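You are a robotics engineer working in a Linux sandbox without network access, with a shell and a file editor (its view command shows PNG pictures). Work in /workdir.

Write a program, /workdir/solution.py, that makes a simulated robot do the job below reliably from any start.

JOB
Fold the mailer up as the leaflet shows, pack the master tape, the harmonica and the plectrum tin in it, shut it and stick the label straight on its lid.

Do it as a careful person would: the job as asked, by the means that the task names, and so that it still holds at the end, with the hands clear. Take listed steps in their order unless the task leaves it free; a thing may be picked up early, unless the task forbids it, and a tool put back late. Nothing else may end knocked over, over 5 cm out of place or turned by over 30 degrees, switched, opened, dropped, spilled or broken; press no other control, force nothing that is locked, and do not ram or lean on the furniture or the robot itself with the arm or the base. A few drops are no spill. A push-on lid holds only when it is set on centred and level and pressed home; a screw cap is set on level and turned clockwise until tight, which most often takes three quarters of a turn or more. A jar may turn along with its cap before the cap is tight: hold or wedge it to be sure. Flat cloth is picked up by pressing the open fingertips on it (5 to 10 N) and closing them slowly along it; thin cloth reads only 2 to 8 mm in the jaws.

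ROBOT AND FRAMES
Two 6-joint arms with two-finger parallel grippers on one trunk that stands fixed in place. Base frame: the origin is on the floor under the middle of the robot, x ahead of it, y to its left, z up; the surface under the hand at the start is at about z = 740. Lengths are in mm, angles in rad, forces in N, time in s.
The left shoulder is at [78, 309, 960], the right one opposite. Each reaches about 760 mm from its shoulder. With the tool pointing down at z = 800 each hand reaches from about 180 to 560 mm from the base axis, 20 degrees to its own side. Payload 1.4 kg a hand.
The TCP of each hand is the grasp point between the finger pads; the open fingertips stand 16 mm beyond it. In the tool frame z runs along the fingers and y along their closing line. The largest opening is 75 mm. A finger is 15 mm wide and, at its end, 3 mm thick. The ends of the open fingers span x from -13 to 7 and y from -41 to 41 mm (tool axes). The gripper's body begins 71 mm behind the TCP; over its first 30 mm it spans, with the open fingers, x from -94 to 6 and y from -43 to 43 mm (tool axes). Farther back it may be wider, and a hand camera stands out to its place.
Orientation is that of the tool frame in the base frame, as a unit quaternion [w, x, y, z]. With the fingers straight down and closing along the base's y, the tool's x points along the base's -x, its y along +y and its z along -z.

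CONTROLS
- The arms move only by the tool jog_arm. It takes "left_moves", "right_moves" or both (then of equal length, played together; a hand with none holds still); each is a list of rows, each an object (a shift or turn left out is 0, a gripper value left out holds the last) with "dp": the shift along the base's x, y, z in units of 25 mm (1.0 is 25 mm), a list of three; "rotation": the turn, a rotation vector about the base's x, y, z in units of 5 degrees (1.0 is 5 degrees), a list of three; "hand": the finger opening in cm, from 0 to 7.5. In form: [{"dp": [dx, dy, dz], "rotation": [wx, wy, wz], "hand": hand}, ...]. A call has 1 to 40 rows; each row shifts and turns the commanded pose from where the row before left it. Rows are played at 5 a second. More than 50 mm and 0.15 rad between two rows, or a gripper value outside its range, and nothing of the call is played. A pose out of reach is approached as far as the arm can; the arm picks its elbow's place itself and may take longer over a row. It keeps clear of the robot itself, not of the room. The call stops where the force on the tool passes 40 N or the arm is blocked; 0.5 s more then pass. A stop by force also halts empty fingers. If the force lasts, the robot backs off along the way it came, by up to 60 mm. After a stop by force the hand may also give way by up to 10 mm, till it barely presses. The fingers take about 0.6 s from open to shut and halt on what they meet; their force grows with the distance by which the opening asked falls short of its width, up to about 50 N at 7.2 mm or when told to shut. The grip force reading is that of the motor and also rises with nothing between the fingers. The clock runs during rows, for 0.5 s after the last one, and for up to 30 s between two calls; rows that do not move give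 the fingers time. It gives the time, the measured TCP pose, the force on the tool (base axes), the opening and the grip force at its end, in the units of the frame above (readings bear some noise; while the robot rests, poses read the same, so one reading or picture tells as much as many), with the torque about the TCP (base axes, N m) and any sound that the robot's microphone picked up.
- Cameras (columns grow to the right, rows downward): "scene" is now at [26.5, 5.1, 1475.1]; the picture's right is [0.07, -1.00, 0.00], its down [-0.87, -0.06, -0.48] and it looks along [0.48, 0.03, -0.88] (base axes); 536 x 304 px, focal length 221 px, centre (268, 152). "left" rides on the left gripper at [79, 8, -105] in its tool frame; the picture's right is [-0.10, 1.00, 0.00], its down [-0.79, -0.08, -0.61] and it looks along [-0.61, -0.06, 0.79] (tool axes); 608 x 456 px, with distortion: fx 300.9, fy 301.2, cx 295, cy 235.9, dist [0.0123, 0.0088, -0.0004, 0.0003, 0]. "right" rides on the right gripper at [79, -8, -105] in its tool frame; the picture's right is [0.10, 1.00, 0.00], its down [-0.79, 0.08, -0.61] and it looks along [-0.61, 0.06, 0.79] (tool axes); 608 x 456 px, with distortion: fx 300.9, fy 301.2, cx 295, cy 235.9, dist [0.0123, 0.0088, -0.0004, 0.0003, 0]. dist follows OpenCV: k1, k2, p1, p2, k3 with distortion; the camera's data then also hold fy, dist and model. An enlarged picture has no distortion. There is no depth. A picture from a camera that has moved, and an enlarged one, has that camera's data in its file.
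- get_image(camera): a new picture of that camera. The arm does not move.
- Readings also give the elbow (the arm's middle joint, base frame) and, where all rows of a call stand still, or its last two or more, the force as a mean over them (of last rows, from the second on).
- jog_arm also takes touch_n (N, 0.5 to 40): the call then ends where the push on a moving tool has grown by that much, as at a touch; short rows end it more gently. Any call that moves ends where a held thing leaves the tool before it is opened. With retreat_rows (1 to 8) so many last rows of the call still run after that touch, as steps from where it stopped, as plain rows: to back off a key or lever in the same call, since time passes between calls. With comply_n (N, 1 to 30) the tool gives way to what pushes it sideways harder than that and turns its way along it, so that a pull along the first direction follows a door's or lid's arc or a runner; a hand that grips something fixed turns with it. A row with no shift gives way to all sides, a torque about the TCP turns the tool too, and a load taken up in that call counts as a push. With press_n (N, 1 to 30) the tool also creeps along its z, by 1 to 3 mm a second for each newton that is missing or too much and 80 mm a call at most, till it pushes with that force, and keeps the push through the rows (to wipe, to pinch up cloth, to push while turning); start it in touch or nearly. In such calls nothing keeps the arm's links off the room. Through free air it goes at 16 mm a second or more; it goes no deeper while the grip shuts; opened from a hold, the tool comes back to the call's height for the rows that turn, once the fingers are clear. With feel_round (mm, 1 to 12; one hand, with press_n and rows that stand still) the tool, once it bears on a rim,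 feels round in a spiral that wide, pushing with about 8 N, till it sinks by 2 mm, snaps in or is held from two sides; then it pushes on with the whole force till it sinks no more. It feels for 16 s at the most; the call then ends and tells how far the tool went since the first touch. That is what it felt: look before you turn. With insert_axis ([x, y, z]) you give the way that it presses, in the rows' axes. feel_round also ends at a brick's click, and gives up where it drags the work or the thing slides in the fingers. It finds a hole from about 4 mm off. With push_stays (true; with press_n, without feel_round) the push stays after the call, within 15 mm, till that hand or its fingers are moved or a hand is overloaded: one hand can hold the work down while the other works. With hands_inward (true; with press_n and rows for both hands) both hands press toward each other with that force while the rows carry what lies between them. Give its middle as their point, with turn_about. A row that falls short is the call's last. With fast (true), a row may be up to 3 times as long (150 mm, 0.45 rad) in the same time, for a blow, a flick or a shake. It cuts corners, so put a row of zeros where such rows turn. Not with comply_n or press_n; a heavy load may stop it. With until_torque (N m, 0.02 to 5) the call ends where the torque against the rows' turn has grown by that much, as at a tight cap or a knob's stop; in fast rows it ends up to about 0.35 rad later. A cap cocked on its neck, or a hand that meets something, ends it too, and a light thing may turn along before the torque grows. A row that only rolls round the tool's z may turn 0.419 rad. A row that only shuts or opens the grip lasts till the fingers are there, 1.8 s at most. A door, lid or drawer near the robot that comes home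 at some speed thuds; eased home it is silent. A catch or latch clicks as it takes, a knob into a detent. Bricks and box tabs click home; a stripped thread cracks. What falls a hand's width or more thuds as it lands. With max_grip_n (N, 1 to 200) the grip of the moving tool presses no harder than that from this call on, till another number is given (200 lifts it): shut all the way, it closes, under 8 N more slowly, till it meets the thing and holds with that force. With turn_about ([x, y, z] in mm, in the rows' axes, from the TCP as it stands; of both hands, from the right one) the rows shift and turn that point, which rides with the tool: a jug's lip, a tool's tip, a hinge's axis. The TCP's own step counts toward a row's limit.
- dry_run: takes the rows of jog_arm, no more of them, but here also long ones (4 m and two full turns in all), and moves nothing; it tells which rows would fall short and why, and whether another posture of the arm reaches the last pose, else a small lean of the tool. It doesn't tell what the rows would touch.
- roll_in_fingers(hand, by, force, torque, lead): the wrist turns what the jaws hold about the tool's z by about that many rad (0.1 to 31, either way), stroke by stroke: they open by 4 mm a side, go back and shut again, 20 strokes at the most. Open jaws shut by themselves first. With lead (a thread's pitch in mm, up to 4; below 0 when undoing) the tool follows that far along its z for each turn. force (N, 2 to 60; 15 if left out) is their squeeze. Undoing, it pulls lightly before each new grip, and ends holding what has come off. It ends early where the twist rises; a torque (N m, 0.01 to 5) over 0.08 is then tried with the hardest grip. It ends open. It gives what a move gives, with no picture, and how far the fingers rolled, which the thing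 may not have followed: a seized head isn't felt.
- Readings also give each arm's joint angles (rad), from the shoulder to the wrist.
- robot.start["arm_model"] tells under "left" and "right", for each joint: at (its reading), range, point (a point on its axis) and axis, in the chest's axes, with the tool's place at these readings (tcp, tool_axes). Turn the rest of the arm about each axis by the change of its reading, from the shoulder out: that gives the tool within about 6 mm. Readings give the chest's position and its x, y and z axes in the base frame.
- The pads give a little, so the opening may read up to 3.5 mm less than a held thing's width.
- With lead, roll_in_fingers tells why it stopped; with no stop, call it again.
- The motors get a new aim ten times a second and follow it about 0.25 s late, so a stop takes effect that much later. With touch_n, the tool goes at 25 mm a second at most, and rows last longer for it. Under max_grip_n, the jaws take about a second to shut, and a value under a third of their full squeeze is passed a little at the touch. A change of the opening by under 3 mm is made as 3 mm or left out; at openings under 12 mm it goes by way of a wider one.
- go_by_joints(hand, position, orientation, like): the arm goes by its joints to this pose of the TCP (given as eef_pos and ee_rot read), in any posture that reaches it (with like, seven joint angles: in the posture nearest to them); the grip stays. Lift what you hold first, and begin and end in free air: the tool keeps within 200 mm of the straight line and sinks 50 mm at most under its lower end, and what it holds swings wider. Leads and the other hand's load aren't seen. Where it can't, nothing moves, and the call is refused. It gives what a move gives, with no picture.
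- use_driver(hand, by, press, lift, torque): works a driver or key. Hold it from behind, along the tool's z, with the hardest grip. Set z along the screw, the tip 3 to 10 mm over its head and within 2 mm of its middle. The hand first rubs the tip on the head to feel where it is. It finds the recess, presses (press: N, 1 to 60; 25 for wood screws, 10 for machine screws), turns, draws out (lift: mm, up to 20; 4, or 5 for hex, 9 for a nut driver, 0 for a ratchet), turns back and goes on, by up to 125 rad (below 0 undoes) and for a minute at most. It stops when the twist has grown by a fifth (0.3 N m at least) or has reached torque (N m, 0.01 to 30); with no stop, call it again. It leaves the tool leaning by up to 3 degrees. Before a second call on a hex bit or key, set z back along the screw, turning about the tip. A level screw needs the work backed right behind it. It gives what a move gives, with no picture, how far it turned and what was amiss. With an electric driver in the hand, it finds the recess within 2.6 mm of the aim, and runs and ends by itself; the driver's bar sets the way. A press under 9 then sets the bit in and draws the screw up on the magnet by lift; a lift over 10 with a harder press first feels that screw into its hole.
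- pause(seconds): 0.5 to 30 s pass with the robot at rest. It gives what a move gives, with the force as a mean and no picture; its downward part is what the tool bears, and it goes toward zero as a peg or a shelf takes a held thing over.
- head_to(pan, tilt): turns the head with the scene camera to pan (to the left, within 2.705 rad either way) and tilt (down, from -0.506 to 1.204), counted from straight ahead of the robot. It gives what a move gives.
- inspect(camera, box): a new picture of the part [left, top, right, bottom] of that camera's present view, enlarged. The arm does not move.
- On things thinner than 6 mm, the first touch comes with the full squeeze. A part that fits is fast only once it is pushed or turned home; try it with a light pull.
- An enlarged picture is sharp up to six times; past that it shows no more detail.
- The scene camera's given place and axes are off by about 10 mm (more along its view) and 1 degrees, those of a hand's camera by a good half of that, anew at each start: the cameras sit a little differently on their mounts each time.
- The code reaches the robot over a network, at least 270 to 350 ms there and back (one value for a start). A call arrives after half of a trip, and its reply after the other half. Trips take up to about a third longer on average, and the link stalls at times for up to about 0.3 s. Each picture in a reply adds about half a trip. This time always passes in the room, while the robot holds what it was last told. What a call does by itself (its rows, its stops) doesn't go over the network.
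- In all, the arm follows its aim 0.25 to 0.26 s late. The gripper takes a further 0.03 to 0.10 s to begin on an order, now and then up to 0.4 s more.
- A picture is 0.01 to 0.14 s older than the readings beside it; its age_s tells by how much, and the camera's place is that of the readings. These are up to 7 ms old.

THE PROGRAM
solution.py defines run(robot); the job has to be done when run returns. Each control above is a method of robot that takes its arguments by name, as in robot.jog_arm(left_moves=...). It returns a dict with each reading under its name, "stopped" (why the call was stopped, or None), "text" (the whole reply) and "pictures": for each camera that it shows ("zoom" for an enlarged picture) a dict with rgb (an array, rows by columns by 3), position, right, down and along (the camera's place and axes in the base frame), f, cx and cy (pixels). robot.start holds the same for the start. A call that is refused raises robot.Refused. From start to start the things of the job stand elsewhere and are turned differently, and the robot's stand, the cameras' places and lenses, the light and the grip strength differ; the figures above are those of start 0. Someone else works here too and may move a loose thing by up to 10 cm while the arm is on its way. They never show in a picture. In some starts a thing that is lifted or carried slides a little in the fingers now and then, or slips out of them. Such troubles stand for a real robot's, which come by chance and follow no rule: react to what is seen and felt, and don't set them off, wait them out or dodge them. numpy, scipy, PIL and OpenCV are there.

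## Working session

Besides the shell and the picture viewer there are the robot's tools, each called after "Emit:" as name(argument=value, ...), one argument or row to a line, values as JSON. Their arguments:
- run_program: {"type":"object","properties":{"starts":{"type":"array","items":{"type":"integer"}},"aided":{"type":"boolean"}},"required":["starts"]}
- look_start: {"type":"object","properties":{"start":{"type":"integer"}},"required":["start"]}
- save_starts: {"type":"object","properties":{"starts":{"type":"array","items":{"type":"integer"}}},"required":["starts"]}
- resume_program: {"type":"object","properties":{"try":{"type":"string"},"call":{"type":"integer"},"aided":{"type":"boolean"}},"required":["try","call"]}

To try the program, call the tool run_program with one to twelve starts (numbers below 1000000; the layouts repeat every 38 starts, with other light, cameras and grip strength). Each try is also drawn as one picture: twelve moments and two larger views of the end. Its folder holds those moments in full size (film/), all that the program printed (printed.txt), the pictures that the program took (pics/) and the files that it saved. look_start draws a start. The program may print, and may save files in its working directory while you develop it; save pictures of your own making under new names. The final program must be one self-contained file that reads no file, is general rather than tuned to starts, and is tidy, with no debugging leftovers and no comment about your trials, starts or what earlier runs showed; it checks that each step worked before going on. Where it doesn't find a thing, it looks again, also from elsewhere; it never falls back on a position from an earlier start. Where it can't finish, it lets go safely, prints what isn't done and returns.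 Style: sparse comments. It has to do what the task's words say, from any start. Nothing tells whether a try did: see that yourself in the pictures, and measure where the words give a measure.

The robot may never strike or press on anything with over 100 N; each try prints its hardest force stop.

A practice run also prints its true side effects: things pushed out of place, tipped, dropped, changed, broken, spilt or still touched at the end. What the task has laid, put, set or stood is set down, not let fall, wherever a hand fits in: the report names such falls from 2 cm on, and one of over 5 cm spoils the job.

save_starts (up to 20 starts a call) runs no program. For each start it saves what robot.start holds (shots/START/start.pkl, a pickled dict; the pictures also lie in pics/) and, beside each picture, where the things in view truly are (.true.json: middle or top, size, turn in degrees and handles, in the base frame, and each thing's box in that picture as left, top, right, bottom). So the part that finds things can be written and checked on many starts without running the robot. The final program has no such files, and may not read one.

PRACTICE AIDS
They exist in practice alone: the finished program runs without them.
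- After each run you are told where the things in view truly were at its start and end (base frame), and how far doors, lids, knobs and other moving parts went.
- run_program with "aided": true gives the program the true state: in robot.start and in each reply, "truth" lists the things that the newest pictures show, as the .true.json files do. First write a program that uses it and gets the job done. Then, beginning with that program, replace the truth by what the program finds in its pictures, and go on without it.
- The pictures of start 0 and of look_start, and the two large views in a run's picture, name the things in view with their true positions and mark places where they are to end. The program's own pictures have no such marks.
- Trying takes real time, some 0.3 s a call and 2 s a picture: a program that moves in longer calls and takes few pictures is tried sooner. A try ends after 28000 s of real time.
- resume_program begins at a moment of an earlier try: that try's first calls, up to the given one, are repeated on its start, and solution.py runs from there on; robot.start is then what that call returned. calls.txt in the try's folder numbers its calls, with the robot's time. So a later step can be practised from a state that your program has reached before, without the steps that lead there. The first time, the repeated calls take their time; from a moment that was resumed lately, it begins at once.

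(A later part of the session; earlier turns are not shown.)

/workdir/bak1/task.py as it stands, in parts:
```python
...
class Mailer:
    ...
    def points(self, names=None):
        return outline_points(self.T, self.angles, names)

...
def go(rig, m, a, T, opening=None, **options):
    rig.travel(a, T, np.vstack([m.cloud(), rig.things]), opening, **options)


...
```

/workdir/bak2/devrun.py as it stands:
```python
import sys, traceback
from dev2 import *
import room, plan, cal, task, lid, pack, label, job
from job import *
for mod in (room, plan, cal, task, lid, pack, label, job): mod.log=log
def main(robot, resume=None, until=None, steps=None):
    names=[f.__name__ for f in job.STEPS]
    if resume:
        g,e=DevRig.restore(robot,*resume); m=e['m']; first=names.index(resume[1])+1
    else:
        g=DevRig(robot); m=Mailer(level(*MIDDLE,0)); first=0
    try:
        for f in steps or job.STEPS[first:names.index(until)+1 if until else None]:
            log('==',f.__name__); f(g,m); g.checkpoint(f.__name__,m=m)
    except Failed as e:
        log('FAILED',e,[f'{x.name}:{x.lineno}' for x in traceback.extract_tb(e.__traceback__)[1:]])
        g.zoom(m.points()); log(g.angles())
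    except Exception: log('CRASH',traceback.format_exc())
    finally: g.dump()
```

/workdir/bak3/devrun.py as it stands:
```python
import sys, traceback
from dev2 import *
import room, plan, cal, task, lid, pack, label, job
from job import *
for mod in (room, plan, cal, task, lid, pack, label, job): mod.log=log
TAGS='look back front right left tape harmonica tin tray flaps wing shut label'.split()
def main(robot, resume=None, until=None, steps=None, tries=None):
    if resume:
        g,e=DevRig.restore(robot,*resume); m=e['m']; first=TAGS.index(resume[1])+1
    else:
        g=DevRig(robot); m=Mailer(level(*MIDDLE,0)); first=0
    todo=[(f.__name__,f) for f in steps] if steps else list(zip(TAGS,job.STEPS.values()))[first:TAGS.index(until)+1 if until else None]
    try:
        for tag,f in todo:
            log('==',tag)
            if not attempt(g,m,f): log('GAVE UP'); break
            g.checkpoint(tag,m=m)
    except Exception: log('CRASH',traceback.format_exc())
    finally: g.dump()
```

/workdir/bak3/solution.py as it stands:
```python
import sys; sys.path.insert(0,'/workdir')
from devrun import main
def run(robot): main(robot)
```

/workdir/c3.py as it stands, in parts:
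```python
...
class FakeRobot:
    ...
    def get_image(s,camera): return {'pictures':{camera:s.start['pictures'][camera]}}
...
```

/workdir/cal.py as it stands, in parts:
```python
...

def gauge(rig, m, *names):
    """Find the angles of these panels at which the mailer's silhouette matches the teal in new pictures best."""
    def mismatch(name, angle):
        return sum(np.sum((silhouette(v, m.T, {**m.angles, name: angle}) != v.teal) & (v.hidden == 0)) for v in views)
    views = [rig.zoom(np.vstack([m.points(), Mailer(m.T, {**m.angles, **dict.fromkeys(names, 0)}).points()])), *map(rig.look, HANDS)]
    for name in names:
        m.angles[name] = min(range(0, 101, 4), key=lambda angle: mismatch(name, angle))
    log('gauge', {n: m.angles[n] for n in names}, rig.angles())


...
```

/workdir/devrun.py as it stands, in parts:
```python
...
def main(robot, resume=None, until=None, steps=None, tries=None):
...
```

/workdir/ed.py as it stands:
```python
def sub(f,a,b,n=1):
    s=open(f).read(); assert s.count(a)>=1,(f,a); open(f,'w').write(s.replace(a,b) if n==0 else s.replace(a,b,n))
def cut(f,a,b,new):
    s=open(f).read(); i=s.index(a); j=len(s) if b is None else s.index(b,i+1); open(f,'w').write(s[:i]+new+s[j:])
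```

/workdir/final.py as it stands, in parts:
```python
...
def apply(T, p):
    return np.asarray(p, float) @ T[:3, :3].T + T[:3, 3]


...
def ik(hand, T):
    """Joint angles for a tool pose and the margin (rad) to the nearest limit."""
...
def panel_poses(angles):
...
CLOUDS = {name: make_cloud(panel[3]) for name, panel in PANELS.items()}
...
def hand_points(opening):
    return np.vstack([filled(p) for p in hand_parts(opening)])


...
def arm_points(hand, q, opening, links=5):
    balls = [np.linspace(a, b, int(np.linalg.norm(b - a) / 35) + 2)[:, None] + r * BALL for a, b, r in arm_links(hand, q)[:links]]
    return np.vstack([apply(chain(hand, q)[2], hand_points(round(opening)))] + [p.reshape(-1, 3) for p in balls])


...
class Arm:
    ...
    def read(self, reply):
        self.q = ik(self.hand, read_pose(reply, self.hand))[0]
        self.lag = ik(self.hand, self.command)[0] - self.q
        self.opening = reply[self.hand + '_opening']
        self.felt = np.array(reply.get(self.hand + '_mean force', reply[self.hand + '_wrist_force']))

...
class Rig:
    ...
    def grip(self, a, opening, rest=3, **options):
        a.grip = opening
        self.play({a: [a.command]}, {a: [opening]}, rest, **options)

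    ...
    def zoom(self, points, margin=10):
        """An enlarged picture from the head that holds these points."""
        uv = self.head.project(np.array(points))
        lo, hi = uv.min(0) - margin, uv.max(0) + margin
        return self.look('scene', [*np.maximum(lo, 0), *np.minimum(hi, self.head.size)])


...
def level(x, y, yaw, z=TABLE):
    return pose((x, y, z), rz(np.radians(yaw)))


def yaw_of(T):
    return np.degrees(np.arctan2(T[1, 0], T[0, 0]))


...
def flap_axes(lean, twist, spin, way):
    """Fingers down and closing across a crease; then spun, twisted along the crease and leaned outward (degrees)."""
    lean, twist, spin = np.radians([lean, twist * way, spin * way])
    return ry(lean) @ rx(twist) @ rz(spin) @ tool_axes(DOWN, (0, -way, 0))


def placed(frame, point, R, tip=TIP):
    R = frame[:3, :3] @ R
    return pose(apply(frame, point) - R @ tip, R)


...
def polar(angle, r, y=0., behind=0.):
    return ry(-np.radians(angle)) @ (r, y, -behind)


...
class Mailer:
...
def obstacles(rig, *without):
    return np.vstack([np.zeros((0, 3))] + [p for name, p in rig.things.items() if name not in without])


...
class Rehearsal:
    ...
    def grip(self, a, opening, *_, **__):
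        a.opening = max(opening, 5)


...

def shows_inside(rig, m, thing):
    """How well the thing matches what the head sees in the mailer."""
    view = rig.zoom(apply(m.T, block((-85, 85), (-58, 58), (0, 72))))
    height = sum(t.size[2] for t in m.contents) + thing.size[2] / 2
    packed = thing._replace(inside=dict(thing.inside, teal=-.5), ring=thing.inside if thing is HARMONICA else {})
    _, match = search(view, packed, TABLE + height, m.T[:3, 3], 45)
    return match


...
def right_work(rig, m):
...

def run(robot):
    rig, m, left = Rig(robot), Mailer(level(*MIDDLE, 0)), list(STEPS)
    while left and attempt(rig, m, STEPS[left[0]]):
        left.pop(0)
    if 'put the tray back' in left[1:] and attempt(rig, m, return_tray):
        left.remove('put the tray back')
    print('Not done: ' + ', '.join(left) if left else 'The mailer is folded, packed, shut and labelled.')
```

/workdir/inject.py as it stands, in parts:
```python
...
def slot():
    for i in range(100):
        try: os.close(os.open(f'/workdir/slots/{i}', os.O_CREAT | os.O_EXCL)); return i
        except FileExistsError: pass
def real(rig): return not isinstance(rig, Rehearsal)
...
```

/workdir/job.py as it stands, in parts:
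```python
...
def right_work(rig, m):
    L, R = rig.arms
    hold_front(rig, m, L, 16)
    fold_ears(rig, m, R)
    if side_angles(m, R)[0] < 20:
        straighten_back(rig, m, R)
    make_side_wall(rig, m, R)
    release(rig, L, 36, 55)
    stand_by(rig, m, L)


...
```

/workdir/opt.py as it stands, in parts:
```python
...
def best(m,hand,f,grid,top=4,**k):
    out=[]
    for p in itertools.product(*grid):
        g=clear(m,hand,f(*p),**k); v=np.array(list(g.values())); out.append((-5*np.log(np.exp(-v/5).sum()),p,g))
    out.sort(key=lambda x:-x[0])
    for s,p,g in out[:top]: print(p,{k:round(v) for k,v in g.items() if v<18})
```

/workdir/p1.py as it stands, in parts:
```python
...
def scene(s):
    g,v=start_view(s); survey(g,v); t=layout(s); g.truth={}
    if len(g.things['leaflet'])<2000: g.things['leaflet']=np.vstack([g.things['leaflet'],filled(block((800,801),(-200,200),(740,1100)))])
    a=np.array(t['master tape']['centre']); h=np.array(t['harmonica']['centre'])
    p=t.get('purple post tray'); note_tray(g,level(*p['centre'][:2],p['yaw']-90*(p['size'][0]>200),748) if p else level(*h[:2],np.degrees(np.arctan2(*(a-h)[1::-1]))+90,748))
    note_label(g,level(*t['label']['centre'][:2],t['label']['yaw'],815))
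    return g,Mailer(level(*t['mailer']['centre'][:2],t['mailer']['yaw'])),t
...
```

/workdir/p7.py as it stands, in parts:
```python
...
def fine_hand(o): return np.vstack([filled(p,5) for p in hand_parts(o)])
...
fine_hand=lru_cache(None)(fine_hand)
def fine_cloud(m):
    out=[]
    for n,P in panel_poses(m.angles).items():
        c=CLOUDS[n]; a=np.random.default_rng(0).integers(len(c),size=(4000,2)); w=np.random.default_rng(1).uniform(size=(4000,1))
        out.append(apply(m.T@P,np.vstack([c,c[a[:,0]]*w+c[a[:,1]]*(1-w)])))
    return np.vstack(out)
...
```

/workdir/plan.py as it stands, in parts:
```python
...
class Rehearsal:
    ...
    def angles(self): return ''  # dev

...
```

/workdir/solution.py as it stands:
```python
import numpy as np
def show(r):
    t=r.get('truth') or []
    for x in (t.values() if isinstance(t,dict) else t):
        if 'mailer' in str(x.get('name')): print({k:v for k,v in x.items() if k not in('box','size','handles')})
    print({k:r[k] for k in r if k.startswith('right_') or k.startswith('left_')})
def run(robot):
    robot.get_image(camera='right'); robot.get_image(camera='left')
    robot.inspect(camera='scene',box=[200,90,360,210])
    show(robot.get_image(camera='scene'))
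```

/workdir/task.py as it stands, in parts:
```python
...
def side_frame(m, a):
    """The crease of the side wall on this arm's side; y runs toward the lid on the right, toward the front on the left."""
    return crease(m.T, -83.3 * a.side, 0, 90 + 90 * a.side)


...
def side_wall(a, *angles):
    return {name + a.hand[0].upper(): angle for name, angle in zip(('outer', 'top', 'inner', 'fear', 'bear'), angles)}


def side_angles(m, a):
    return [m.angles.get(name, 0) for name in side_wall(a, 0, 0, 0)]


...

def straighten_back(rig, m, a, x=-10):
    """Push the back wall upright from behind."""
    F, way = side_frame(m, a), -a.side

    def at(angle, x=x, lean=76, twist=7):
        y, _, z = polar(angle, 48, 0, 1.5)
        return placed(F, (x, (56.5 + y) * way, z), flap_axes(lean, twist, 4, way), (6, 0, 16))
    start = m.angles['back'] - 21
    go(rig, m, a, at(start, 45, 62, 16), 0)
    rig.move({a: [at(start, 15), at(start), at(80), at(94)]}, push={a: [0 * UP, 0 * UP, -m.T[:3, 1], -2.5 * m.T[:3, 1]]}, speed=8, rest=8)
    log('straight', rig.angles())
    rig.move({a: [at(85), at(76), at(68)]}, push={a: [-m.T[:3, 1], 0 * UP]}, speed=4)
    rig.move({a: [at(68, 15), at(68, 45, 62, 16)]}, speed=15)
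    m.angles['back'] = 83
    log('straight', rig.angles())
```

```bash
cd /workdir && cp bak9/final.py solution.py; for f in runs/08[0-7]_*/log.txt; do p=$(awk '/^== right/{f=1} /^== left/{f=0} f&&/^straight/{print $2,$3}' $f | tr '\n' ' '); r=$(awk '/^== right/{f=1} /^== left/{f=0} f&&/^rolled/{print $4}' $f | tr '\n' ' ');  n=$(awk '/^== right/{f=1} /^== left/{f=0} f&&/^latch/{n++} END{print n}' $f); [ -n "$p" ] && echo "${f:5:12} $p | $r | $n"; done | sort -t, -k2 -n | tail -22
cat > p11.py <<'E'
from p7 import *
g,m,t=scene(4)
class Spy(Rehearsal):
    def move(self,goals,grip=None,push=None,**_):
        for a,o in (grip or {}).items(): self.grip(a,np.max(o))
        for a,poses in goals.items():
            for T in np.reshape(poses,(-1,4,4)):
                a.aim=T
                if a is self.right:
                    mm=Mailer(self.m.T,dict(back=83)); P=panel_poses(mm.angles); tree=cKDTree(np.vstack([apply(mm.T@P[n],CLOUDS[n]) for n in P if n.startswith(('lid','wing','tuck'))]))
                    q=ik(a.hand,T)[0]; d=tree.query(arm_points(a.hand,q,a.opening))[0]; nh=len(hand_points(round(a.opening)))
                    self.out.setdefault(sys._getframe(1).f_code.co_name if sys._getframe(1).f_code.co_name not in('travel','go','lead') else 'go',[]).append((d[:nh].min(),d[nh:].min()))
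for T in (level(420,-3,-91),level(430,57,-91),level(446,117,-89),level(446,117,-96),level(430,117,-101)):
    m.T=T; m.angles=dict(back=67,front=82); s=Spy(g,Mailer(m.T,m.angles),cKDTree(obstacles(g)),-999); s.out={}; right_work(s,s.m)
    print(T[:2,3],yaw_of(T),{k:np.min(v,0).round().tolist() for k,v in s.out.items()})
E
python3 p11.py
```

```text
082_start107 @418,35,3,-91 back=92.4 @419,35,1,-91 back=81.9  | back=82.1  | 3
083_start107 @416,38,3,-91 back=92.4 @416,38,1,-91 back=82.0  | back=82.1  | 7
080_start36/ @425,40,4,-91 back=92.4 @425,40,1,-91 back=81.5  | back=81.8  | 7
087_start126 @401,41,3,-92 back=92.4 @401,41,1,-92 back=82.6  | back=82.6  | 1
081_start82/ @411,45,1,-91 back=92.4 @411,45,1,-91 back=82.1  | back=82.2  | 2
086_start115 @428,49,2,-91 back=92.4 @428,49,1,-91 back=82.1  | back=82.1  | 5
080_start50/ @433,53,2,-92 back=92.4 @433,53,1,-92 back=82.4  | back=82.0  | 5
081_start77/ @413,54,2,-93 back=92.4 @413,54,1,-93 back=82.4  | back=82.3  | 2
086_start120 @428,55,1,-91 back=92.4 @428,55,1,-91 back=82.0  | back=82.3  | 2
082_start102 @431,57,3,-92 back=92.4 @431,57,1,-92 back=81.3  | back=81.7  | 11
083_start102 @433,57,2,-91 back=92.4 @433,57,1,-91 back=82.0  | back=82.1  | 7
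081_start81/ @430,73,1,-91 back=92.4 @430,73,1,-91 back=82.2  | back=82.4  | 3
083_start95/ @447,113,4,-97 back=92.4 @447,113,1,-97 back=82.6  | back=82.7  | 2
081_start95/ @450,115,3,-97 back=92.4 @450,115,1,-97 back=82.7  | back=82.7  | 2
082_start95/ @446,115,3,-97 back=92.4 @446,115,1,-97 back=82.3  | back=82.4  | 3
080_start66/ @441,119,2,-92 back=92.4 @441,119,1,-92 back=81.6  | back=81.8  | 11
080_start4/l @429,120,1,-91 back=92.4 @429,120,1,-91 back=81.6  | back=82.3  | 
086_start118 @425,123,3,-90 back=92.4 @425,123,1,-91 back=81.6  | back=82.0  | 5
087_start133 @428,123,4,-93 back=92.4 @428,123,1,-93 back=82.4  | back=82.5  | 5
081_start83/ @435,131,3,-93 back=92.4 @435,131,1,-93 back=82.5  | back=82.7  | 3
087_start128 @475,149,4,-98 back=92.4 @475,149,1,-98 back=82.0  | back=82.1  | 13
080_start14/ @387,154,3,-82 back=92.4 @387,154,1,-82 back=82.5  | back=82.8  | 
[420.  -3.] -91.0 {'go': [44.0, 108.0], 'fold_ear': [10.0, 31.0], 'straighten_back': [12.0, 69.0], 'get_under': [65.0, 91.0], 'sweep': [58.0, 125.0], 'roll_side_wall': [28.0, 51.0], 'latch_side_wall': [25.0, 71.0]}
[430.  57.] -91.0 {'go': [44.0, 108.0], 'fold_ear': [10.0, 27.0], 'straighten_back': [12.0, 69.0], 'get_under': [65.0, 89.0], 'sweep': [58.0, 125.0], 'roll_side_wall': [28.0, 54.0], 'latch_side_wall': [25.0, 73.0]}
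[446. 117.] -89.0 {'go': [44.0, 108.0], 'fold_ear': [10.0, 27.0], 'straighten_back': [12.0, 69.0], 'get_under': [65.0, 85.0], 'sweep': [58.0, 125.0], 'roll_side_wall': [28.0, 55.0], 'latch_side_wall': [25.0, 74.0]}
[446. 117.] -96.00000000000001 {'go': [44.0, 107.0], 'fold_ear': [10.0, 30.0], 'straighten_back': [12.0, 69.0], 'get_under': [65.0, 78.0], 'sweep': [58.0, 125.0], 'roll_side_wall': [28.0, 60.0], 'latch_side_wall': [25.0, 78.0]}
[430. 117.] -101.0 {'go': [44.0, 107.0], 'fold_ear': [10.0, 35.0], 'straighten_back': [12.0, 69.0], 'get_under': [65.0, 74.0], 'sweep': [58.0, 126.0], 'roll_side_wall': [28.0, 67.0], 'latch_side_wall': [25.0, 83.0]}
```

```bash
cd /workdir && sed -n 219,232p runs/091_start156/calls.txt | tr '\n' ';'; cp runs/092_start156/solution.py solution.py; python3 - <<'E'
s=open('/workdir/solution.py').read()
s=s[:s.index('def show')]+'''def run(robot):
    print({k:v for k,v in robot.start.items() if k.endswith(('eef_pos','ee_rot','force','angles'))})
    robot.get_image(camera='right'); robot.get_image(camera='left')
    robot.inspect(camera='scene',box=[190,80,370,200])
'''
open('/workdir/solution.py','w').write(s)
E
```

```text
219 557.1 s jog_arm;220 559.0 s jog_arm;221 566.7 s jog_arm;222 569.7 s jog_arm;223 571.9 s jog_arm;224 577.4 s jog_arm;225 579.5 s jog_arm;226 581.6 s jog_arm;227 585.8 s jog_arm;228 587.3 s jog_arm;229 589.3 s jog_arm;230 590.6 s jog_arm;231 591.9 s jog_arm;232 595.4 s jog_arm;
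```

Emit:
resume_program(
  try="091_start156",
  call=224,
  aided=true,
)

```text
start 156: the program ran to its end; ended at 579 s after 3 calls; force stops 1, the hardest at 40 N; side effects: post box front is still touched; post box back is still touched; post box right back ear is still touched; picture: runs/093_start156/film.png
truly, at the start (base frame, mm): mailer middle [481.0, 92.0, 741.0], turned -72.0 degrees; master tape middle [472.0, -428.0, 752.0], turned 17.0 degrees; mailer inside top [485.0, 93.0, 743.0], turned -72.0 degrees; harmonica middle [449.0, -335.0, 753.0], turned 10.0 degrees; plectrum tin middle [428.0, -251.0, 752.0], turned 20.0 degrees; label middle [546.0, 451.0, 815.0], turned -119.0 degrees; purple post tray middle [451.0, -343.0, 746.0], turned 14.0 degrees; mailer right front ear middle [427.0, -36.0, 741.0], turned to -0.0 degrees (shut 90.0, open 0.0); mailer right inner wall middle [541.0, -95.0, 741.0], turned to 0.0 degrees (shut 90.0, open 0.0); mailer left inner wall middle [422.0, 279.0, 741.0], turned to 0.0 degrees (shut 90.0, open 0.0); mailer right wall top middle [529.0, -59.0, 741.0], turned to 0.0 degrees (shut 90.0, open 0.0); mailer right outer wall middle [517.0, -22.0, 741.0], turned to -0.0 degrees (shut 90.0, open 0.0); mailer left wall top middle [434.0, 242.0, 741.0], turned to 0.0 degrees (shut 90.0, open 0.0); mailer front wall middle [394.0, 64.0, 741.0], turned to 0.0 degrees (shut 90.0, open 0.0); label feeder middle [579.0, 433.0, 777.0], turned -119.0 degrees; mailer left front ear middle [363.0, 164.0, 741.0], turned to -0.0 degrees (shut 90.0, open 0.0)
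truly, at the end (base frame, mm): mailer middle [439.0, 113.0, 743.0], turned -92.0 degrees; master tape middle [472.0, -428.0, 752.0], turned 17.0 degrees; mailer inside top [443.0, 112.0, 745.0], turned -92.0 degrees; harmonica middle [449.0, -335.0, 753.0], turned 10.0 degrees; plectrum tin middle [428.0, -251.0, 752.0], turned 20.0 degrees; mailer right back ear middle [465.0, 31.0, 777.0], turned to 88.2 degrees (shut 90.0, open 0.0); mailer front wall middle [382.0, 114.0, 777.0], turned to 90.2 degrees (shut 90.0, open 0.0); mailer left front ear middle [385.0, 220.0, 776.0], turned to -0.4 degrees (shut 90.0, open 0.0); mailer right lid wing middle [484.0, 13.0, 870.0], turned to -0.0 degrees (shut 90.0, open 0.0); mailer right outer wall middle [435.0, -6.0, 743.0], turned to 0.1 degrees (shut 90.0, open 0.0); mailer right front ear middle [405.0, 34.0, 776.0], turned to 91.4 degrees (shut 90.0, open 0.0); mailer back wall middle [493.0, 111.0, 780.0], turned to 92.4 degrees (shut 90.0, open 0.0); mailer right wall top middle [434.0, -45.0, 743.0], turned to -0.1 degrees (shut 90.0, open 0.0); mailer left outer wall middle [443.0, 232.0, 743.0], turned to 0.2 degrees (shut 90.0, open 0.0); mailer lid middle [487.0, 111.0, 870.0], turned to -0.3 degrees (shut 90.0, open 0.0); mailer right inner wall middle [433.0, -83.0, 743.0], turned to 0.1 degrees (shut 90.0, open 0.0)
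truly, parts that move: mailer right front ear turns from 90 (shut) to 0 (open) degrees: -0 at the start, -12.4 to 159.1 on the way, 91.4 at the end; mailer right inner wall turns from 90 (shut) to 0 (open) degrees: 0 at the start, 0 to 0.1 on the way, 0.1 at the end; mailer left inner wall turns from 90 (shut) to 0 (open) degrees: 0 at the start, -0.1 to 0 on the way, -0.1 at the end; mailer right wall top turns from 90 (shut) to 0 (open) degrees: 0 at the start, -0.2 to 0 on the way, -0.1 at the end; mailer right outer wall turns from 90 (shut) to 0 (open) degrees: -0 at the start, -0 to 0.7 on the way, 0.1 at the end; mailer left wall top turns from 90 (shut) to 0 (open) degrees: 0 at the start, 0 to 1 on the way, 0.3 at the end; mailer front wall turns from 90 (shut) to 0 (open) degrees: 0 at the start, -0.1 to 141.1 on the way, 90.2 at the end; mailer left front ear turns from 90 (shut) to 0 (open) degrees: -0 at the start, -12.4 to 0.2 on the way, -0.4 at the end
{'left_eef_pos': [379.6, 158.5, 799.2], 'left_ee_rot': [0.257, 0.664, 0.654, -0.257], 'left_wrist_force': [-1.0, -0.5, 14.0], 'left_mean force': [-0.83, -0.49, 13.84], 'left_grip_force': 60.0, 'left_joint angles': [0.19, 0.436, 0.0, 2.142, 0.396, 0.843, -1.333], 'right_eef_pos': [483.9, 22.5, 804.9], 'right_ee_rot': [0.103, 0.001, 0.775, 0.623], 'right_wrist_force': [4.9, -1.2, -1.8], 'right_mean force': [4.26, -0.37, -2.04], 'right_grip_force': 45.6, 'right_joint angles': [0.342, 1.094, 0.0, 1.679, -0.801, 0.543, 1.059]}
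```

```bash
cd /workdir && cp bak9/final.py solution.py; ls runs/092_start156/pics runs/093_start156/pics runs/092_start156/film; python3 - <<'E'
import cv2,numpy as np,glob
fs=[f for f in sorted(glob.glob('runs/092_start156/pics/*.png')) if '/000_' not in f][:3]+[f for f in sorted(glob.glob('runs/093_start156/pics/*.png')) if '/000_' not in f][:3]
t=[]
for f in fs:
    im=cv2.imread(f); im=cv2.resize(im,(490,368)); im=(255*(im/255.)**.65).astype('u1'); cv2.putText(im,f[5:8]+f[-13:],(4,18),0,.6,(0,0,255),2); t.append(im)
cv2.imwrite('view/a.png',np.vstack([np.hstack(t[:3]),np.hstack(t[3:])]))
E
head -c 1200 runs/092_start156/printed.txt
```

```text
runs/092_start156/film:
00_0s.png
01_26s.png
02_52s.png
03_84s.png
04_119s.png
05_155s.png
06_205s.png
07_260s.png
08_328s.png
09_431s.png
10_555s.png
11_634s.png

runs/092_start156/pics:
295_right.json
295_right.png
296_left.json
296_left.png
297_zoom.json
297_zoom.png
298_scene.json
298_scene.png

runs/093_start156/pics:
268_right.json
268_right.png
269_left.json
269_left.png
270_zoom.json
270_zoom.png
{'name': 'mailer', 'centre': [446.0, 117.0, 741.0], 'yaw': -89.0, 'tilt': 0, 'foot_top_z': [740.0, 743.0]}
{'name': 'mailer inside', 'top': [450.0, 117.0, 743.0], 'yaw': -89.0}
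{'name': 'mailer right inner wall', 'centre': [446.0, 56.0, 789.0], 'moves': 'turns', 'axis': [-1.0, -0.01, 0.0], 'pivot': [447.0, 36.0, 818.0], 'now': 108.4, 'shut_open': [90.0, 0.0]}
{'name': 'mailer right outer wall', 'centre': [447.0, 33.0, 777.0], 'moves': 'turns', 'axis': [-1.0, -0.01, 0.0], 'pivot': [447.0, 33.0, 741.0], 'now': 89.2, 'shut_open': [90.0, 0.0]}
{'name': 'mailer right front ear', 'centre': [414.0, 37.0, 776.0], 'moves': 'turns', 'axis': [-0.03, 0.0, 1.0], 'pivot': [389.0, 36.0, 778.0], 'now': 91.4, 'shut_open': [90.0, 0.0]}
{'name': 'mailer right wall top', 'centre': [447.0, 34.0, 815.0], 'moves': 'turns', 'axis': [-1.0, -0.01, 0.0], 'pivot': [447.0, 32.0, 812.0], 'now': 37.5, 'shut_open': [90.0, 0.0]}
{'name': 'mailer front wall', 'centre': [388.0, 116.0, 777.0], 'moves': 'turns', 'axis': [-0.01, 1.0, 0.0], 'pivot': [389.0, 116.0, 741.0], 'now': 88.1, 'shut_open': [90.0, 0.0]}
{'name': 'mailer right back ear', 'centre': [492.0, 37.0, 782.0], 'moves': 'turns', 'axis': [-0.36, 0.0, -0.93]
```

View /workdir/view/a.png

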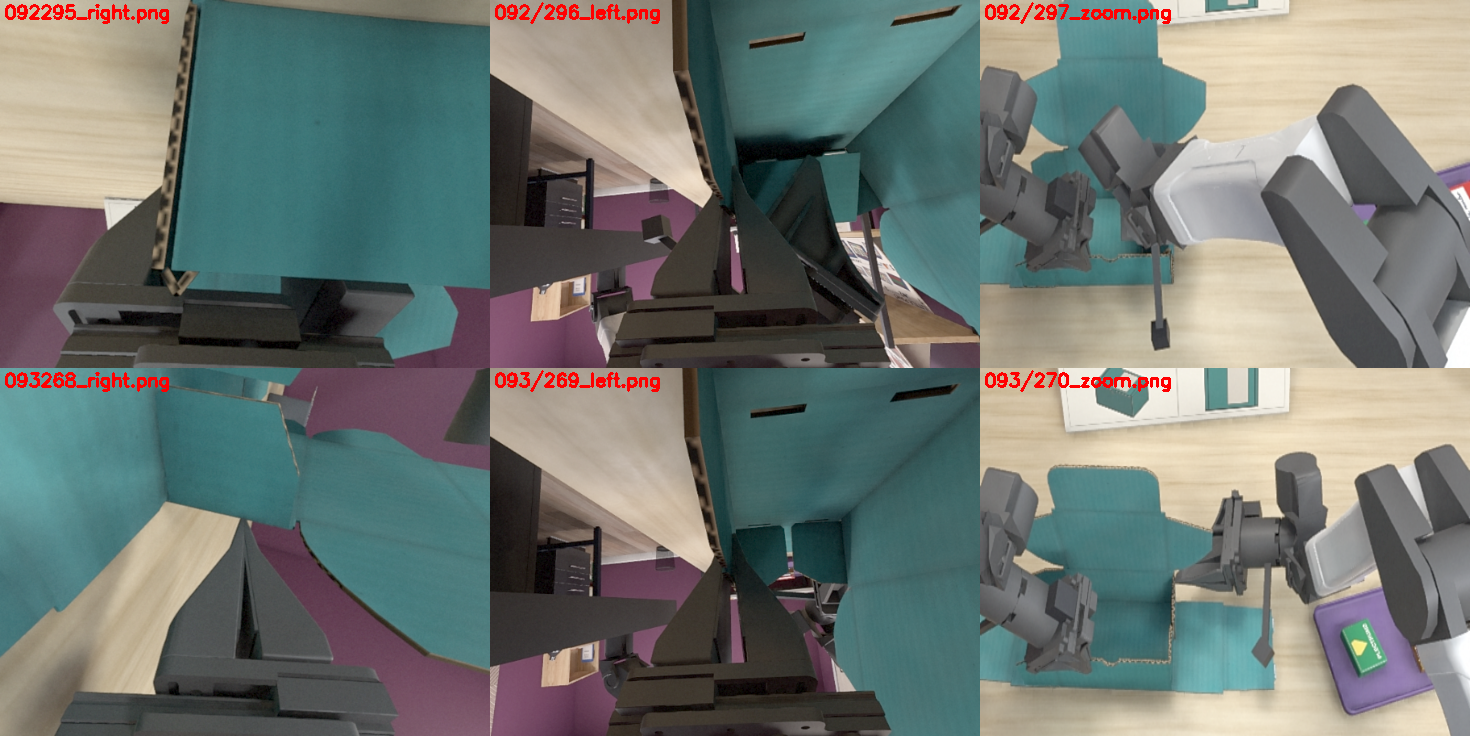

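```bash
cd /workdir && cat inject.py | head -50; python3 - <<'E'
from ed import *
sub('cal.py','''def gauge(rig, m, *names):
    """Find the angles of these panels at which the mailer's silhouette matches the teal in new pictures best."""''','''def gauge(rig, m, *names, choices=range(0, 101, 4)):
    """Find the angles of these panels at which the mailer's silhouette matches the teal in new pictures best."""''')
sub('cal.py','''    views = [rig.zoom(np.vstack([m.points(), Mailer(m.T, {**m.angles, **dict.fromkeys(names, 0)}).points()])), *map(rig.look, HANDS)]
    for name in names:
        m.angles[name] = min(range(0, 101, 4), key=lambda angle: mismatch(name, angle))
''','''    spread = Mailer(m.T, {**m.angles, **dict.fromkeys(names, choices[0])})
    views = [rig.zoom(np.vstack([m.points(), spread.points()])), *map(rig.look, HANDS)]
    for name in names:
        log('mismatch', [(angle, int(mismatch(name, angle))) for angle in (range(55, 96, 4) if name == 'back' else ())])
        m.angles[name] = min(choices, key=lambda angle: mismatch(name, angle))
''')
cut('task.py','def straighten_back',None,'''def straighten_back(rig, m, a):
    """Push the back wall upright from behind, until it is seen to stay so; leaning, it lifts its ear into the side wall's way."""
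    F, way = side_frame(m, a), -a.side

    def at(angle, x=-15, lean=76, twist=7):
        y, _, z = polar(angle, 48, 0, 1.5)
        return placed(F, (x, (56.5 + y) * way, z), flap_axes(lean, twist, 4, way), (6, 0, 16))
    start, ahead = min(m.angles['back'], 70) - 21, -m.T[:3, 1]
    for _ in range(3):
        go(rig, m, a, at(start, 45, 62, 16), 0)
        rig.move({a: [at(start, 15), at(start), at(80), at(94)]}, push={a: [0 * UP, 0 * UP, ahead, 2.5 * ahead]}, speed=8, rest=8)
        log('straight', rig.angles())
        rig.move({a: [at(85), at(76), at(68)]}, push={a: [ahead, 0 * UP]}, speed=4)
        rig.move({a: [at(68, 15), at(68, 45, 62, 16)]}, speed=15)
        m.angles['back'] = 83
        if not isinstance(rig, Rehearsal):
            gauge(rig, m, 'back', choices=(67, 83))
        if m.angles['back'] > 75:
            return
''')
sub('job.py','''    if side_angles(m, R)[0] < 20:
        straighten_back''','''    outer, top, inner = side_angles(m, R)
    if outer < 20 or top + inner >= 40:
        straighten_back''')
E
cat > p12.py <<'E'
from p7 import *
g,m,t=scene(4); R=g.right
for x in (-10,-15):
  for st in ((0,0,0),(48,0,75),(52,35,70),(40,30,90),(90,90,90)):
    out=[]
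    for back,poses in ((67,[(46,45,62,16),(46,15),(46,x),(67,x)]),(92,[(94,x)]),(82,[(68,x),(68,15),(68,45,62,16)])):
        m.T=level(430,50,-91); m.angles=dict(back=back,front=88,**side_wall(R,*st,88,88)); F,way=side_frame(m,R),1
        def at(angle,x,lean=76,twist=7):
            y,_,z=polar(angle,48,0,1.5); return placed(F,(x,(56.5+y)*way,z),flap_axes(lean,twist,4,way),(6,0,16))
        P=panel_poses(m.angles); pts=fine_cloud(m); names=np.concatenate([[n]*(len(CLOUDS[n])+4000) for n in P])
        for grp in (('outerR','topR','innerR'),('wingR','lid')):
            tree=cKDTree(pts[np.isin(names,grp)]); out.append(round(min(tree.query(apply(at(*p),fine_hand(0)))[0].min() for p in poses)))
    print(x,st,'side',out[::2],'wing',out[1::2])
E
python3 p12.py
```

```text
import os, sys
from devrun import *
def slot():
    for i in range(100):
        try: os.close(os.open(f'/workdir/slots/{i}', os.O_CREAT | os.O_EXCL)); return i
        except FileExistsError: pass
def real(rig): return not isinstance(rig, Rehearsal)
done=set()
def once(key):
    new = key not in done; done.add(key); return new
def wing_fault(hand, bias=0, draw=None, last=None, skip_check=False):
    f=job.fold_wing
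    def g(rig,m,a,loose):
        if not real(rig) or a.hand!=hand: return f(rig,m,a,loose)
        keep=lid.DRAW,lid.LAST,m.T
        if once('wing'): lid.DRAW,lid.LAST=draw or lid.DRAW,last or lid.LAST
        m.T=m.T@level(bias,0,0,0)
        try: f(rig,m,a,loose)
        finally: lid.DRAW,lid.LAST,m.T=keep
    job.fold_wing=g
    if skip_check:
        c=job.check_wing
        job.check_wing=lambda rig,m,a: None if a.hand==hand and once('check') else c(rig,m,a)
def abort(method, caller, nth, after=True):
    f=getattr(DevRig,method); count=[0]
    def g(self,*a,**k):
        hit=False
        if sys._getframe(1).f_code.co_name==caller: count[0]+=1; hit=count[0]==nth
        if hit and not after: self.give_up('injected')
        r=f(self,*a,**k)
        if hit: self.give_up('injected')
        return r
    setattr(DevRig,method,g)
def go_with(robot, faults):
    k=slot(); name,setup=faults[k%len(faults)]; log('FAULT',k,name); setup(); main(robot)
-10 (0, 0, 0) side [26, 26, 26] wing [12, 11, 13]
-10 (48, 0, 75) side [12, 0, 11] wing [12, 11, 13]
-10 (52, 35, 70) side [12, 1, 11] wing [12, 11, 13]
-10 (40, 30, 90) side [12, 0, 11] wing [12, 11, 13]
-10 (90, 90, 90) side [17, 1, 16] wing [12, 11, 13]
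-15 (0, 0, 0) side [25, 26, 25] wing [7, 8, 10]
-15 (48, 0, 75) side [11, 0, 11] wing [7, 8, 10]
-15 (52, 35, 70) side [12, 0, 11] wing [7, 8, 10]
-15 (40, 30, 90) side [11, 0, 11] wing [7, 8, 10]
-15 (90, 90, 90) side [16, 1, 15] wing [7, 8, 10]
```

```bash
cd /workdir && python3 - <<'E'
from ed import *
sub('task.py','def at(angle, x=-15, lean=76, twist=7):\n        y, _, z = polar(angle, 48, 0, 1.5)','def at(angle, x=-15, lean=76, twist=7):\n        y, _, z = polar(angle, 45, 0, 1.5)')
E
sed -i 's/polar(angle,48/polar(angle,45/; s/for x in (-10,-15)/for x in (-15,)/' p12.py; python3 p12.py; rm -rf slots; mkdir slots; cat > solution.py <<'E'
import sys; sys.path.insert(0,'/workdir')
from inject import *
def miss(passes):
    f=task.placed; seen=[]
    def g(F,p,*a):
        fr=sys._getframe(2)
        if fr.f_code.co_name=='straighten_back' and real(fr.f_locals['rig']) and len(seen)<passes:
            p=(max(p[0],12),*p[1:])
        return f(F,p,*a)
    task.placed=g
    h=task.gauge
    def counted(*a,**k): seen.append(1); return h(*a,**k)
    task.gauge=counted
def run(robot):
    k=slot(); n=(0,3,1,3,0)[k%5]; log('FAULT',k,n); miss(n); main(robot,until='right')
E
head -12 runs/087_start126/solution.py; python3 p11.py | tail -3
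```

```text
-15 (0, 0, 0) side [22, 23, 22] wing [8, 10, 13]
-15 (48, 0, 75) side [10, 0, 9] wing [8, 10, 13]
-15 (52, 35, 70) side [10, 0, 9] wing [8, 10, 13]
-15 (40, 30, 90) side [10, 0, 9] wing [8, 10, 13]
-15 (90, 90, 90) side [15, 0, 14] wing [8, 10, 13]
import sys; sys.path.insert(0,'/workdir')
from inject import *
F=[('old -10',lambda:wing_fault('left',-10,(1e-9,0,0)))]*2+[('new -10',lambda:wing_fault('left',-10))]*2+[('new +8',lambda:wing_fault('left',8))]
F+=[('short unchecked',lambda:wing_fault('left',last=7,skip_check=True))]*2+[('abort after lead',lambda:abort('lead','shut_lid',1)),('abort at 81',lambda:abort('move','shut_lid',2)),
 ('abort label grip',lambda:abort('grip','take_label',1)),('abort laying',lambda:abort('move','lay_label',3)),('short right',lambda:wing_fault('right',last=7))]
def run(robot): go_with(robot,F)
[446. 117.] -89.0 {'go': [45.0, 108.0], 'fold_ear': [10.0, 27.0], 'straighten_back': [10.0, 66.0], 'get_under': [65.0, 85.0], 'sweep': [58.0, 125.0], 'roll_side_wall': [28.0, 55.0], 'latch_side_wall': [25.0, 74.0]}
[446. 117.] -96.00000000000001 {'go': [45.0, 107.0], 'fold_ear': [10.0, 30.0], 'straighten_back': [10.0, 66.0], 'get_under': [65.0, 78.0], 'sweep': [58.0, 125.0], 'roll_side_wall': [28.0, 60.0], 'latch_side_wall': [25.0, 78.0]}
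[430. 117.] -101.0 {'go': [45.0, 107.0], 'fold_ear': [10.0, 35.0], 'straighten_back': [10.0, 66.0], 'get_under': [65.0, 74.0], 'sweep': [58.0, 126.0], 'roll_side_wall': [28.0, 67.0], 'latch_side_wall': [25.0, 83.0]}
```

```bash
cd /workdir; ls; head -50 solution.py; cat inject.py | head -120; ls runs | tail
```

```text
__pycache__
an1.pkl
an1.py
an10.py
an11.py
an12.py
an2.py
an3.py
an4.py
an5.py
an6.py
an7.py
an8.py
an9.py
arm.py
b1.py
b2.py
bak1
bak2
bak3
bak4
bak5
bak6
bak7
bak8
bak9
build.py
c1.py
c2.py
c3.py
c4.py
c5.py
cal.py
check.py
d1.py
d2.py
d3.py
d4.py
d5.py
dev.py
dev2.py
devrun.py
draw.py
ed.py
ends.py
ends.sh
f1.py
f2.py
f3.py
fake.py
final.py
foot.py
geo.py
inject.py
inside.py
job.py
kin.py
l1.py
l2.py
label.py
layouts.py
lg.sh
lid.py
log.txt
model.py
mont.py
o1.txt
o2.txt
opt.py
p1.py
p10.py
p11.py
p12.py
p2.py
p3.py
p4.py
p5.py
p6.py
p7.py
p8.py
p9.py
pack.py
pics
plan.py
q1.py
r1.py
recs.py
rect.py
rig.py
room.py
rr.py
runs
see.py
seq.py
shots
slots
solution.py
start0
start21.py
sv.py
t1.py
t2.py
t3.py
t4.py
t5.py
t6.py
t7.py
task.py
tv.py
view
w1.py
w2.py
w3.py
w4.py
w5.py
w6.py
w7.py
w8.py
x1.py
x2.py
x3.py
y1.py
y2.py
y3.py
z1.py
z2.py
z3.py
import sys; sys.path.insert(0,'/workdir')
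from inject import *
def miss(passes):
    f=task.placed; seen=[]
    def g(F,p,*a):
        fr=sys._getframe(2)
        if fr.f_code.co_name=='straighten_back' and real(fr.f_locals['rig']) and len(seen)<passes:
            p=(max(p[0],12),*p[1:])
        return f(F,p,*a)
    task.placed=g
    h=task.gauge
    def counted(*a,**k): seen.append(1); return h(*a,**k)
    task.gauge=counted
def run(robot):
    k=slot(); n=(0,3,1,3,0)[k%5]; log('FAULT',k,n); miss(n); main(robot,until='right')
import os, sys
from devrun import *
def slot():
    for i in range(100):
        try: os.close(os.open(f'/workdir/slots/{i}', os.O_CREAT | os.O_EXCL)); return i
        except FileExistsError: pass
def real(rig): return not isinstance(rig, Rehearsal)
done=set()
def once(key):
    new = key not in done; done.add(key); return new
def wing_fault(hand, bias=0, draw=None, last=None, skip_check=False):
    f=job.fold_wing
    def g(rig,m,a,loose):
        if not real(rig) or a.hand!=hand: return f(rig,m,a,loose)
        keep=lid.DRAW,lid.LAST,m.T
        if once('wing'): lid.DRAW,lid.LAST=draw or lid.DRAW,last or lid.LAST
        m.T=m.T@level(bias,0,0,0)
        try: f(rig,m,a,loose)
        finally: lid.DRAW,lid.LAST,m.T=keep
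    job.fold_wing=g
    if skip_check:
        c=job.check_wing
        job.check_wing=lambda rig,m,a: None if a.hand==hand and once('check') else c(rig,m,a)
def abort(method, caller, nth, after=True):
    f=getattr(DevRig,method); count=[0]
    def g(self,*a,**k):
        hit=False
        if sys._getframe(1).f_code.co_name==caller: count[0]+=1; hit=count[0]==nth
        if hit and not after: self.give_up('injected')
        r=f(self,*a,**k)
        if hit: self.give_up('injected')
        return r
    setattr(DevRig,method,g)
def go_with(robot, faults):
    k=slot(); name,setup=faults[k%len(faults)]; log('FAULT',k,name); setup(); main(robot)
091_start156
091_start157
091_start158
091_start159
091_start160
091_start161
091_start204
091_start209
092_start156
093_start156
```

```bash
cd /workdir; ls slots; diff bak9/task.py task.py; diff bak9/cal.py cal.py; diff bak9/job.py job.py
```

```text
293,294c293,294
< def straighten_back(rig, m, a, x=-10):
<     """Push the back wall upright from behind."""
---
> def straighten_back(rig, m, a):
>     """Push the back wall upright from behind, until it is seen to stay so; leaning, it lifts its ear into the side wall's way."""
297,298c297,298
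<     def at(angle, x=x, lean=76, twist=7):
<         y, _, z = polar(angle, 48, 0, 1.5)
---
>     def at(angle, x=-15, lean=76, twist=7):
>         y, _, z = polar(angle, 45, 0, 1.5)
300,307c300,311
<     start = m.angles['back'] - 21
<     go(rig, m, a, at(start, 45, 62, 16), 0)
<     rig.move({a: [at(start, 15), at(start), at(80), at(94)]}, push={a: [0 * UP, 0 * UP, -m.T[:3, 1], -2.5 * m.T[:3, 1]]}, speed=8, rest=8)
<     log('straight', rig.angles())
<     rig.move({a: [at(85), at(76), at(68)]}, push={a: [-m.T[:3, 1], 0 * UP]}, speed=4)
<     rig.move({a: [at(68, 15), at(68, 45, 62, 16)]}, speed=15)
<     m.angles['back'] = 83
<     log('straight', rig.angles())
---
>     start, ahead = min(m.angles['back'], 70) - 21, -m.T[:3, 1]
>     for _ in range(3):
>         go(rig, m, a, at(start, 45, 62, 16), 0)
>         rig.move({a: [at(start, 15), at(start), at(80), at(94)]}, push={a: [0 * UP, 0 * UP, ahead, 2.5 * ahead]}, speed=8, rest=8)
>         log('straight', rig.angles())
>         rig.move({a: [at(85), at(76), at(68)]}, push={a: [ahead, 0 * UP]}, speed=4)
>         rig.move({a: [at(68, 15), at(68, 45, 62, 16)]}, speed=15)
>         m.angles['back'] = 83
>         if not isinstance(rig, Rehearsal):
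>             gauge(rig, m, 'back', choices=(67, 83))
>         if m.angles['back'] > 75:
>             return
145c145
< def gauge(rig, m, *names):
---
> def gauge(rig, m, *names, choices=range(0, 101, 4)):
149c149,150
<     views = [rig.zoom(np.vstack([m.points(), Mailer(m.T, {**m.angles, **dict.fromkeys(names, 0)}).points()])), *map(rig.look, HANDS)]
---
>     spread = Mailer(m.T, {**m.angles, **dict.fromkeys(names, choices[0])})
>     views = [rig.zoom(np.vstack([m.points(), spread.points()])), *map(rig.look, HANDS)]
151c152,153
<         m.angles[name] = min(range(0, 101, 4), key=lambda angle: mismatch(name, angle))
---
>         log('mismatch', [(angle, int(mismatch(name, angle))) for angle in (range(55, 96, 4) if name == 'back' else ())])
>         m.angles[name] = min(choices, key=lambda angle: mismatch(name, angle))
115c115,116
<     if side_angles(m, R)[0] < 20:
---
>     outer, top, inner = side_angles(m, R)
>     if outer < 20 or top + inner >= 40:
```

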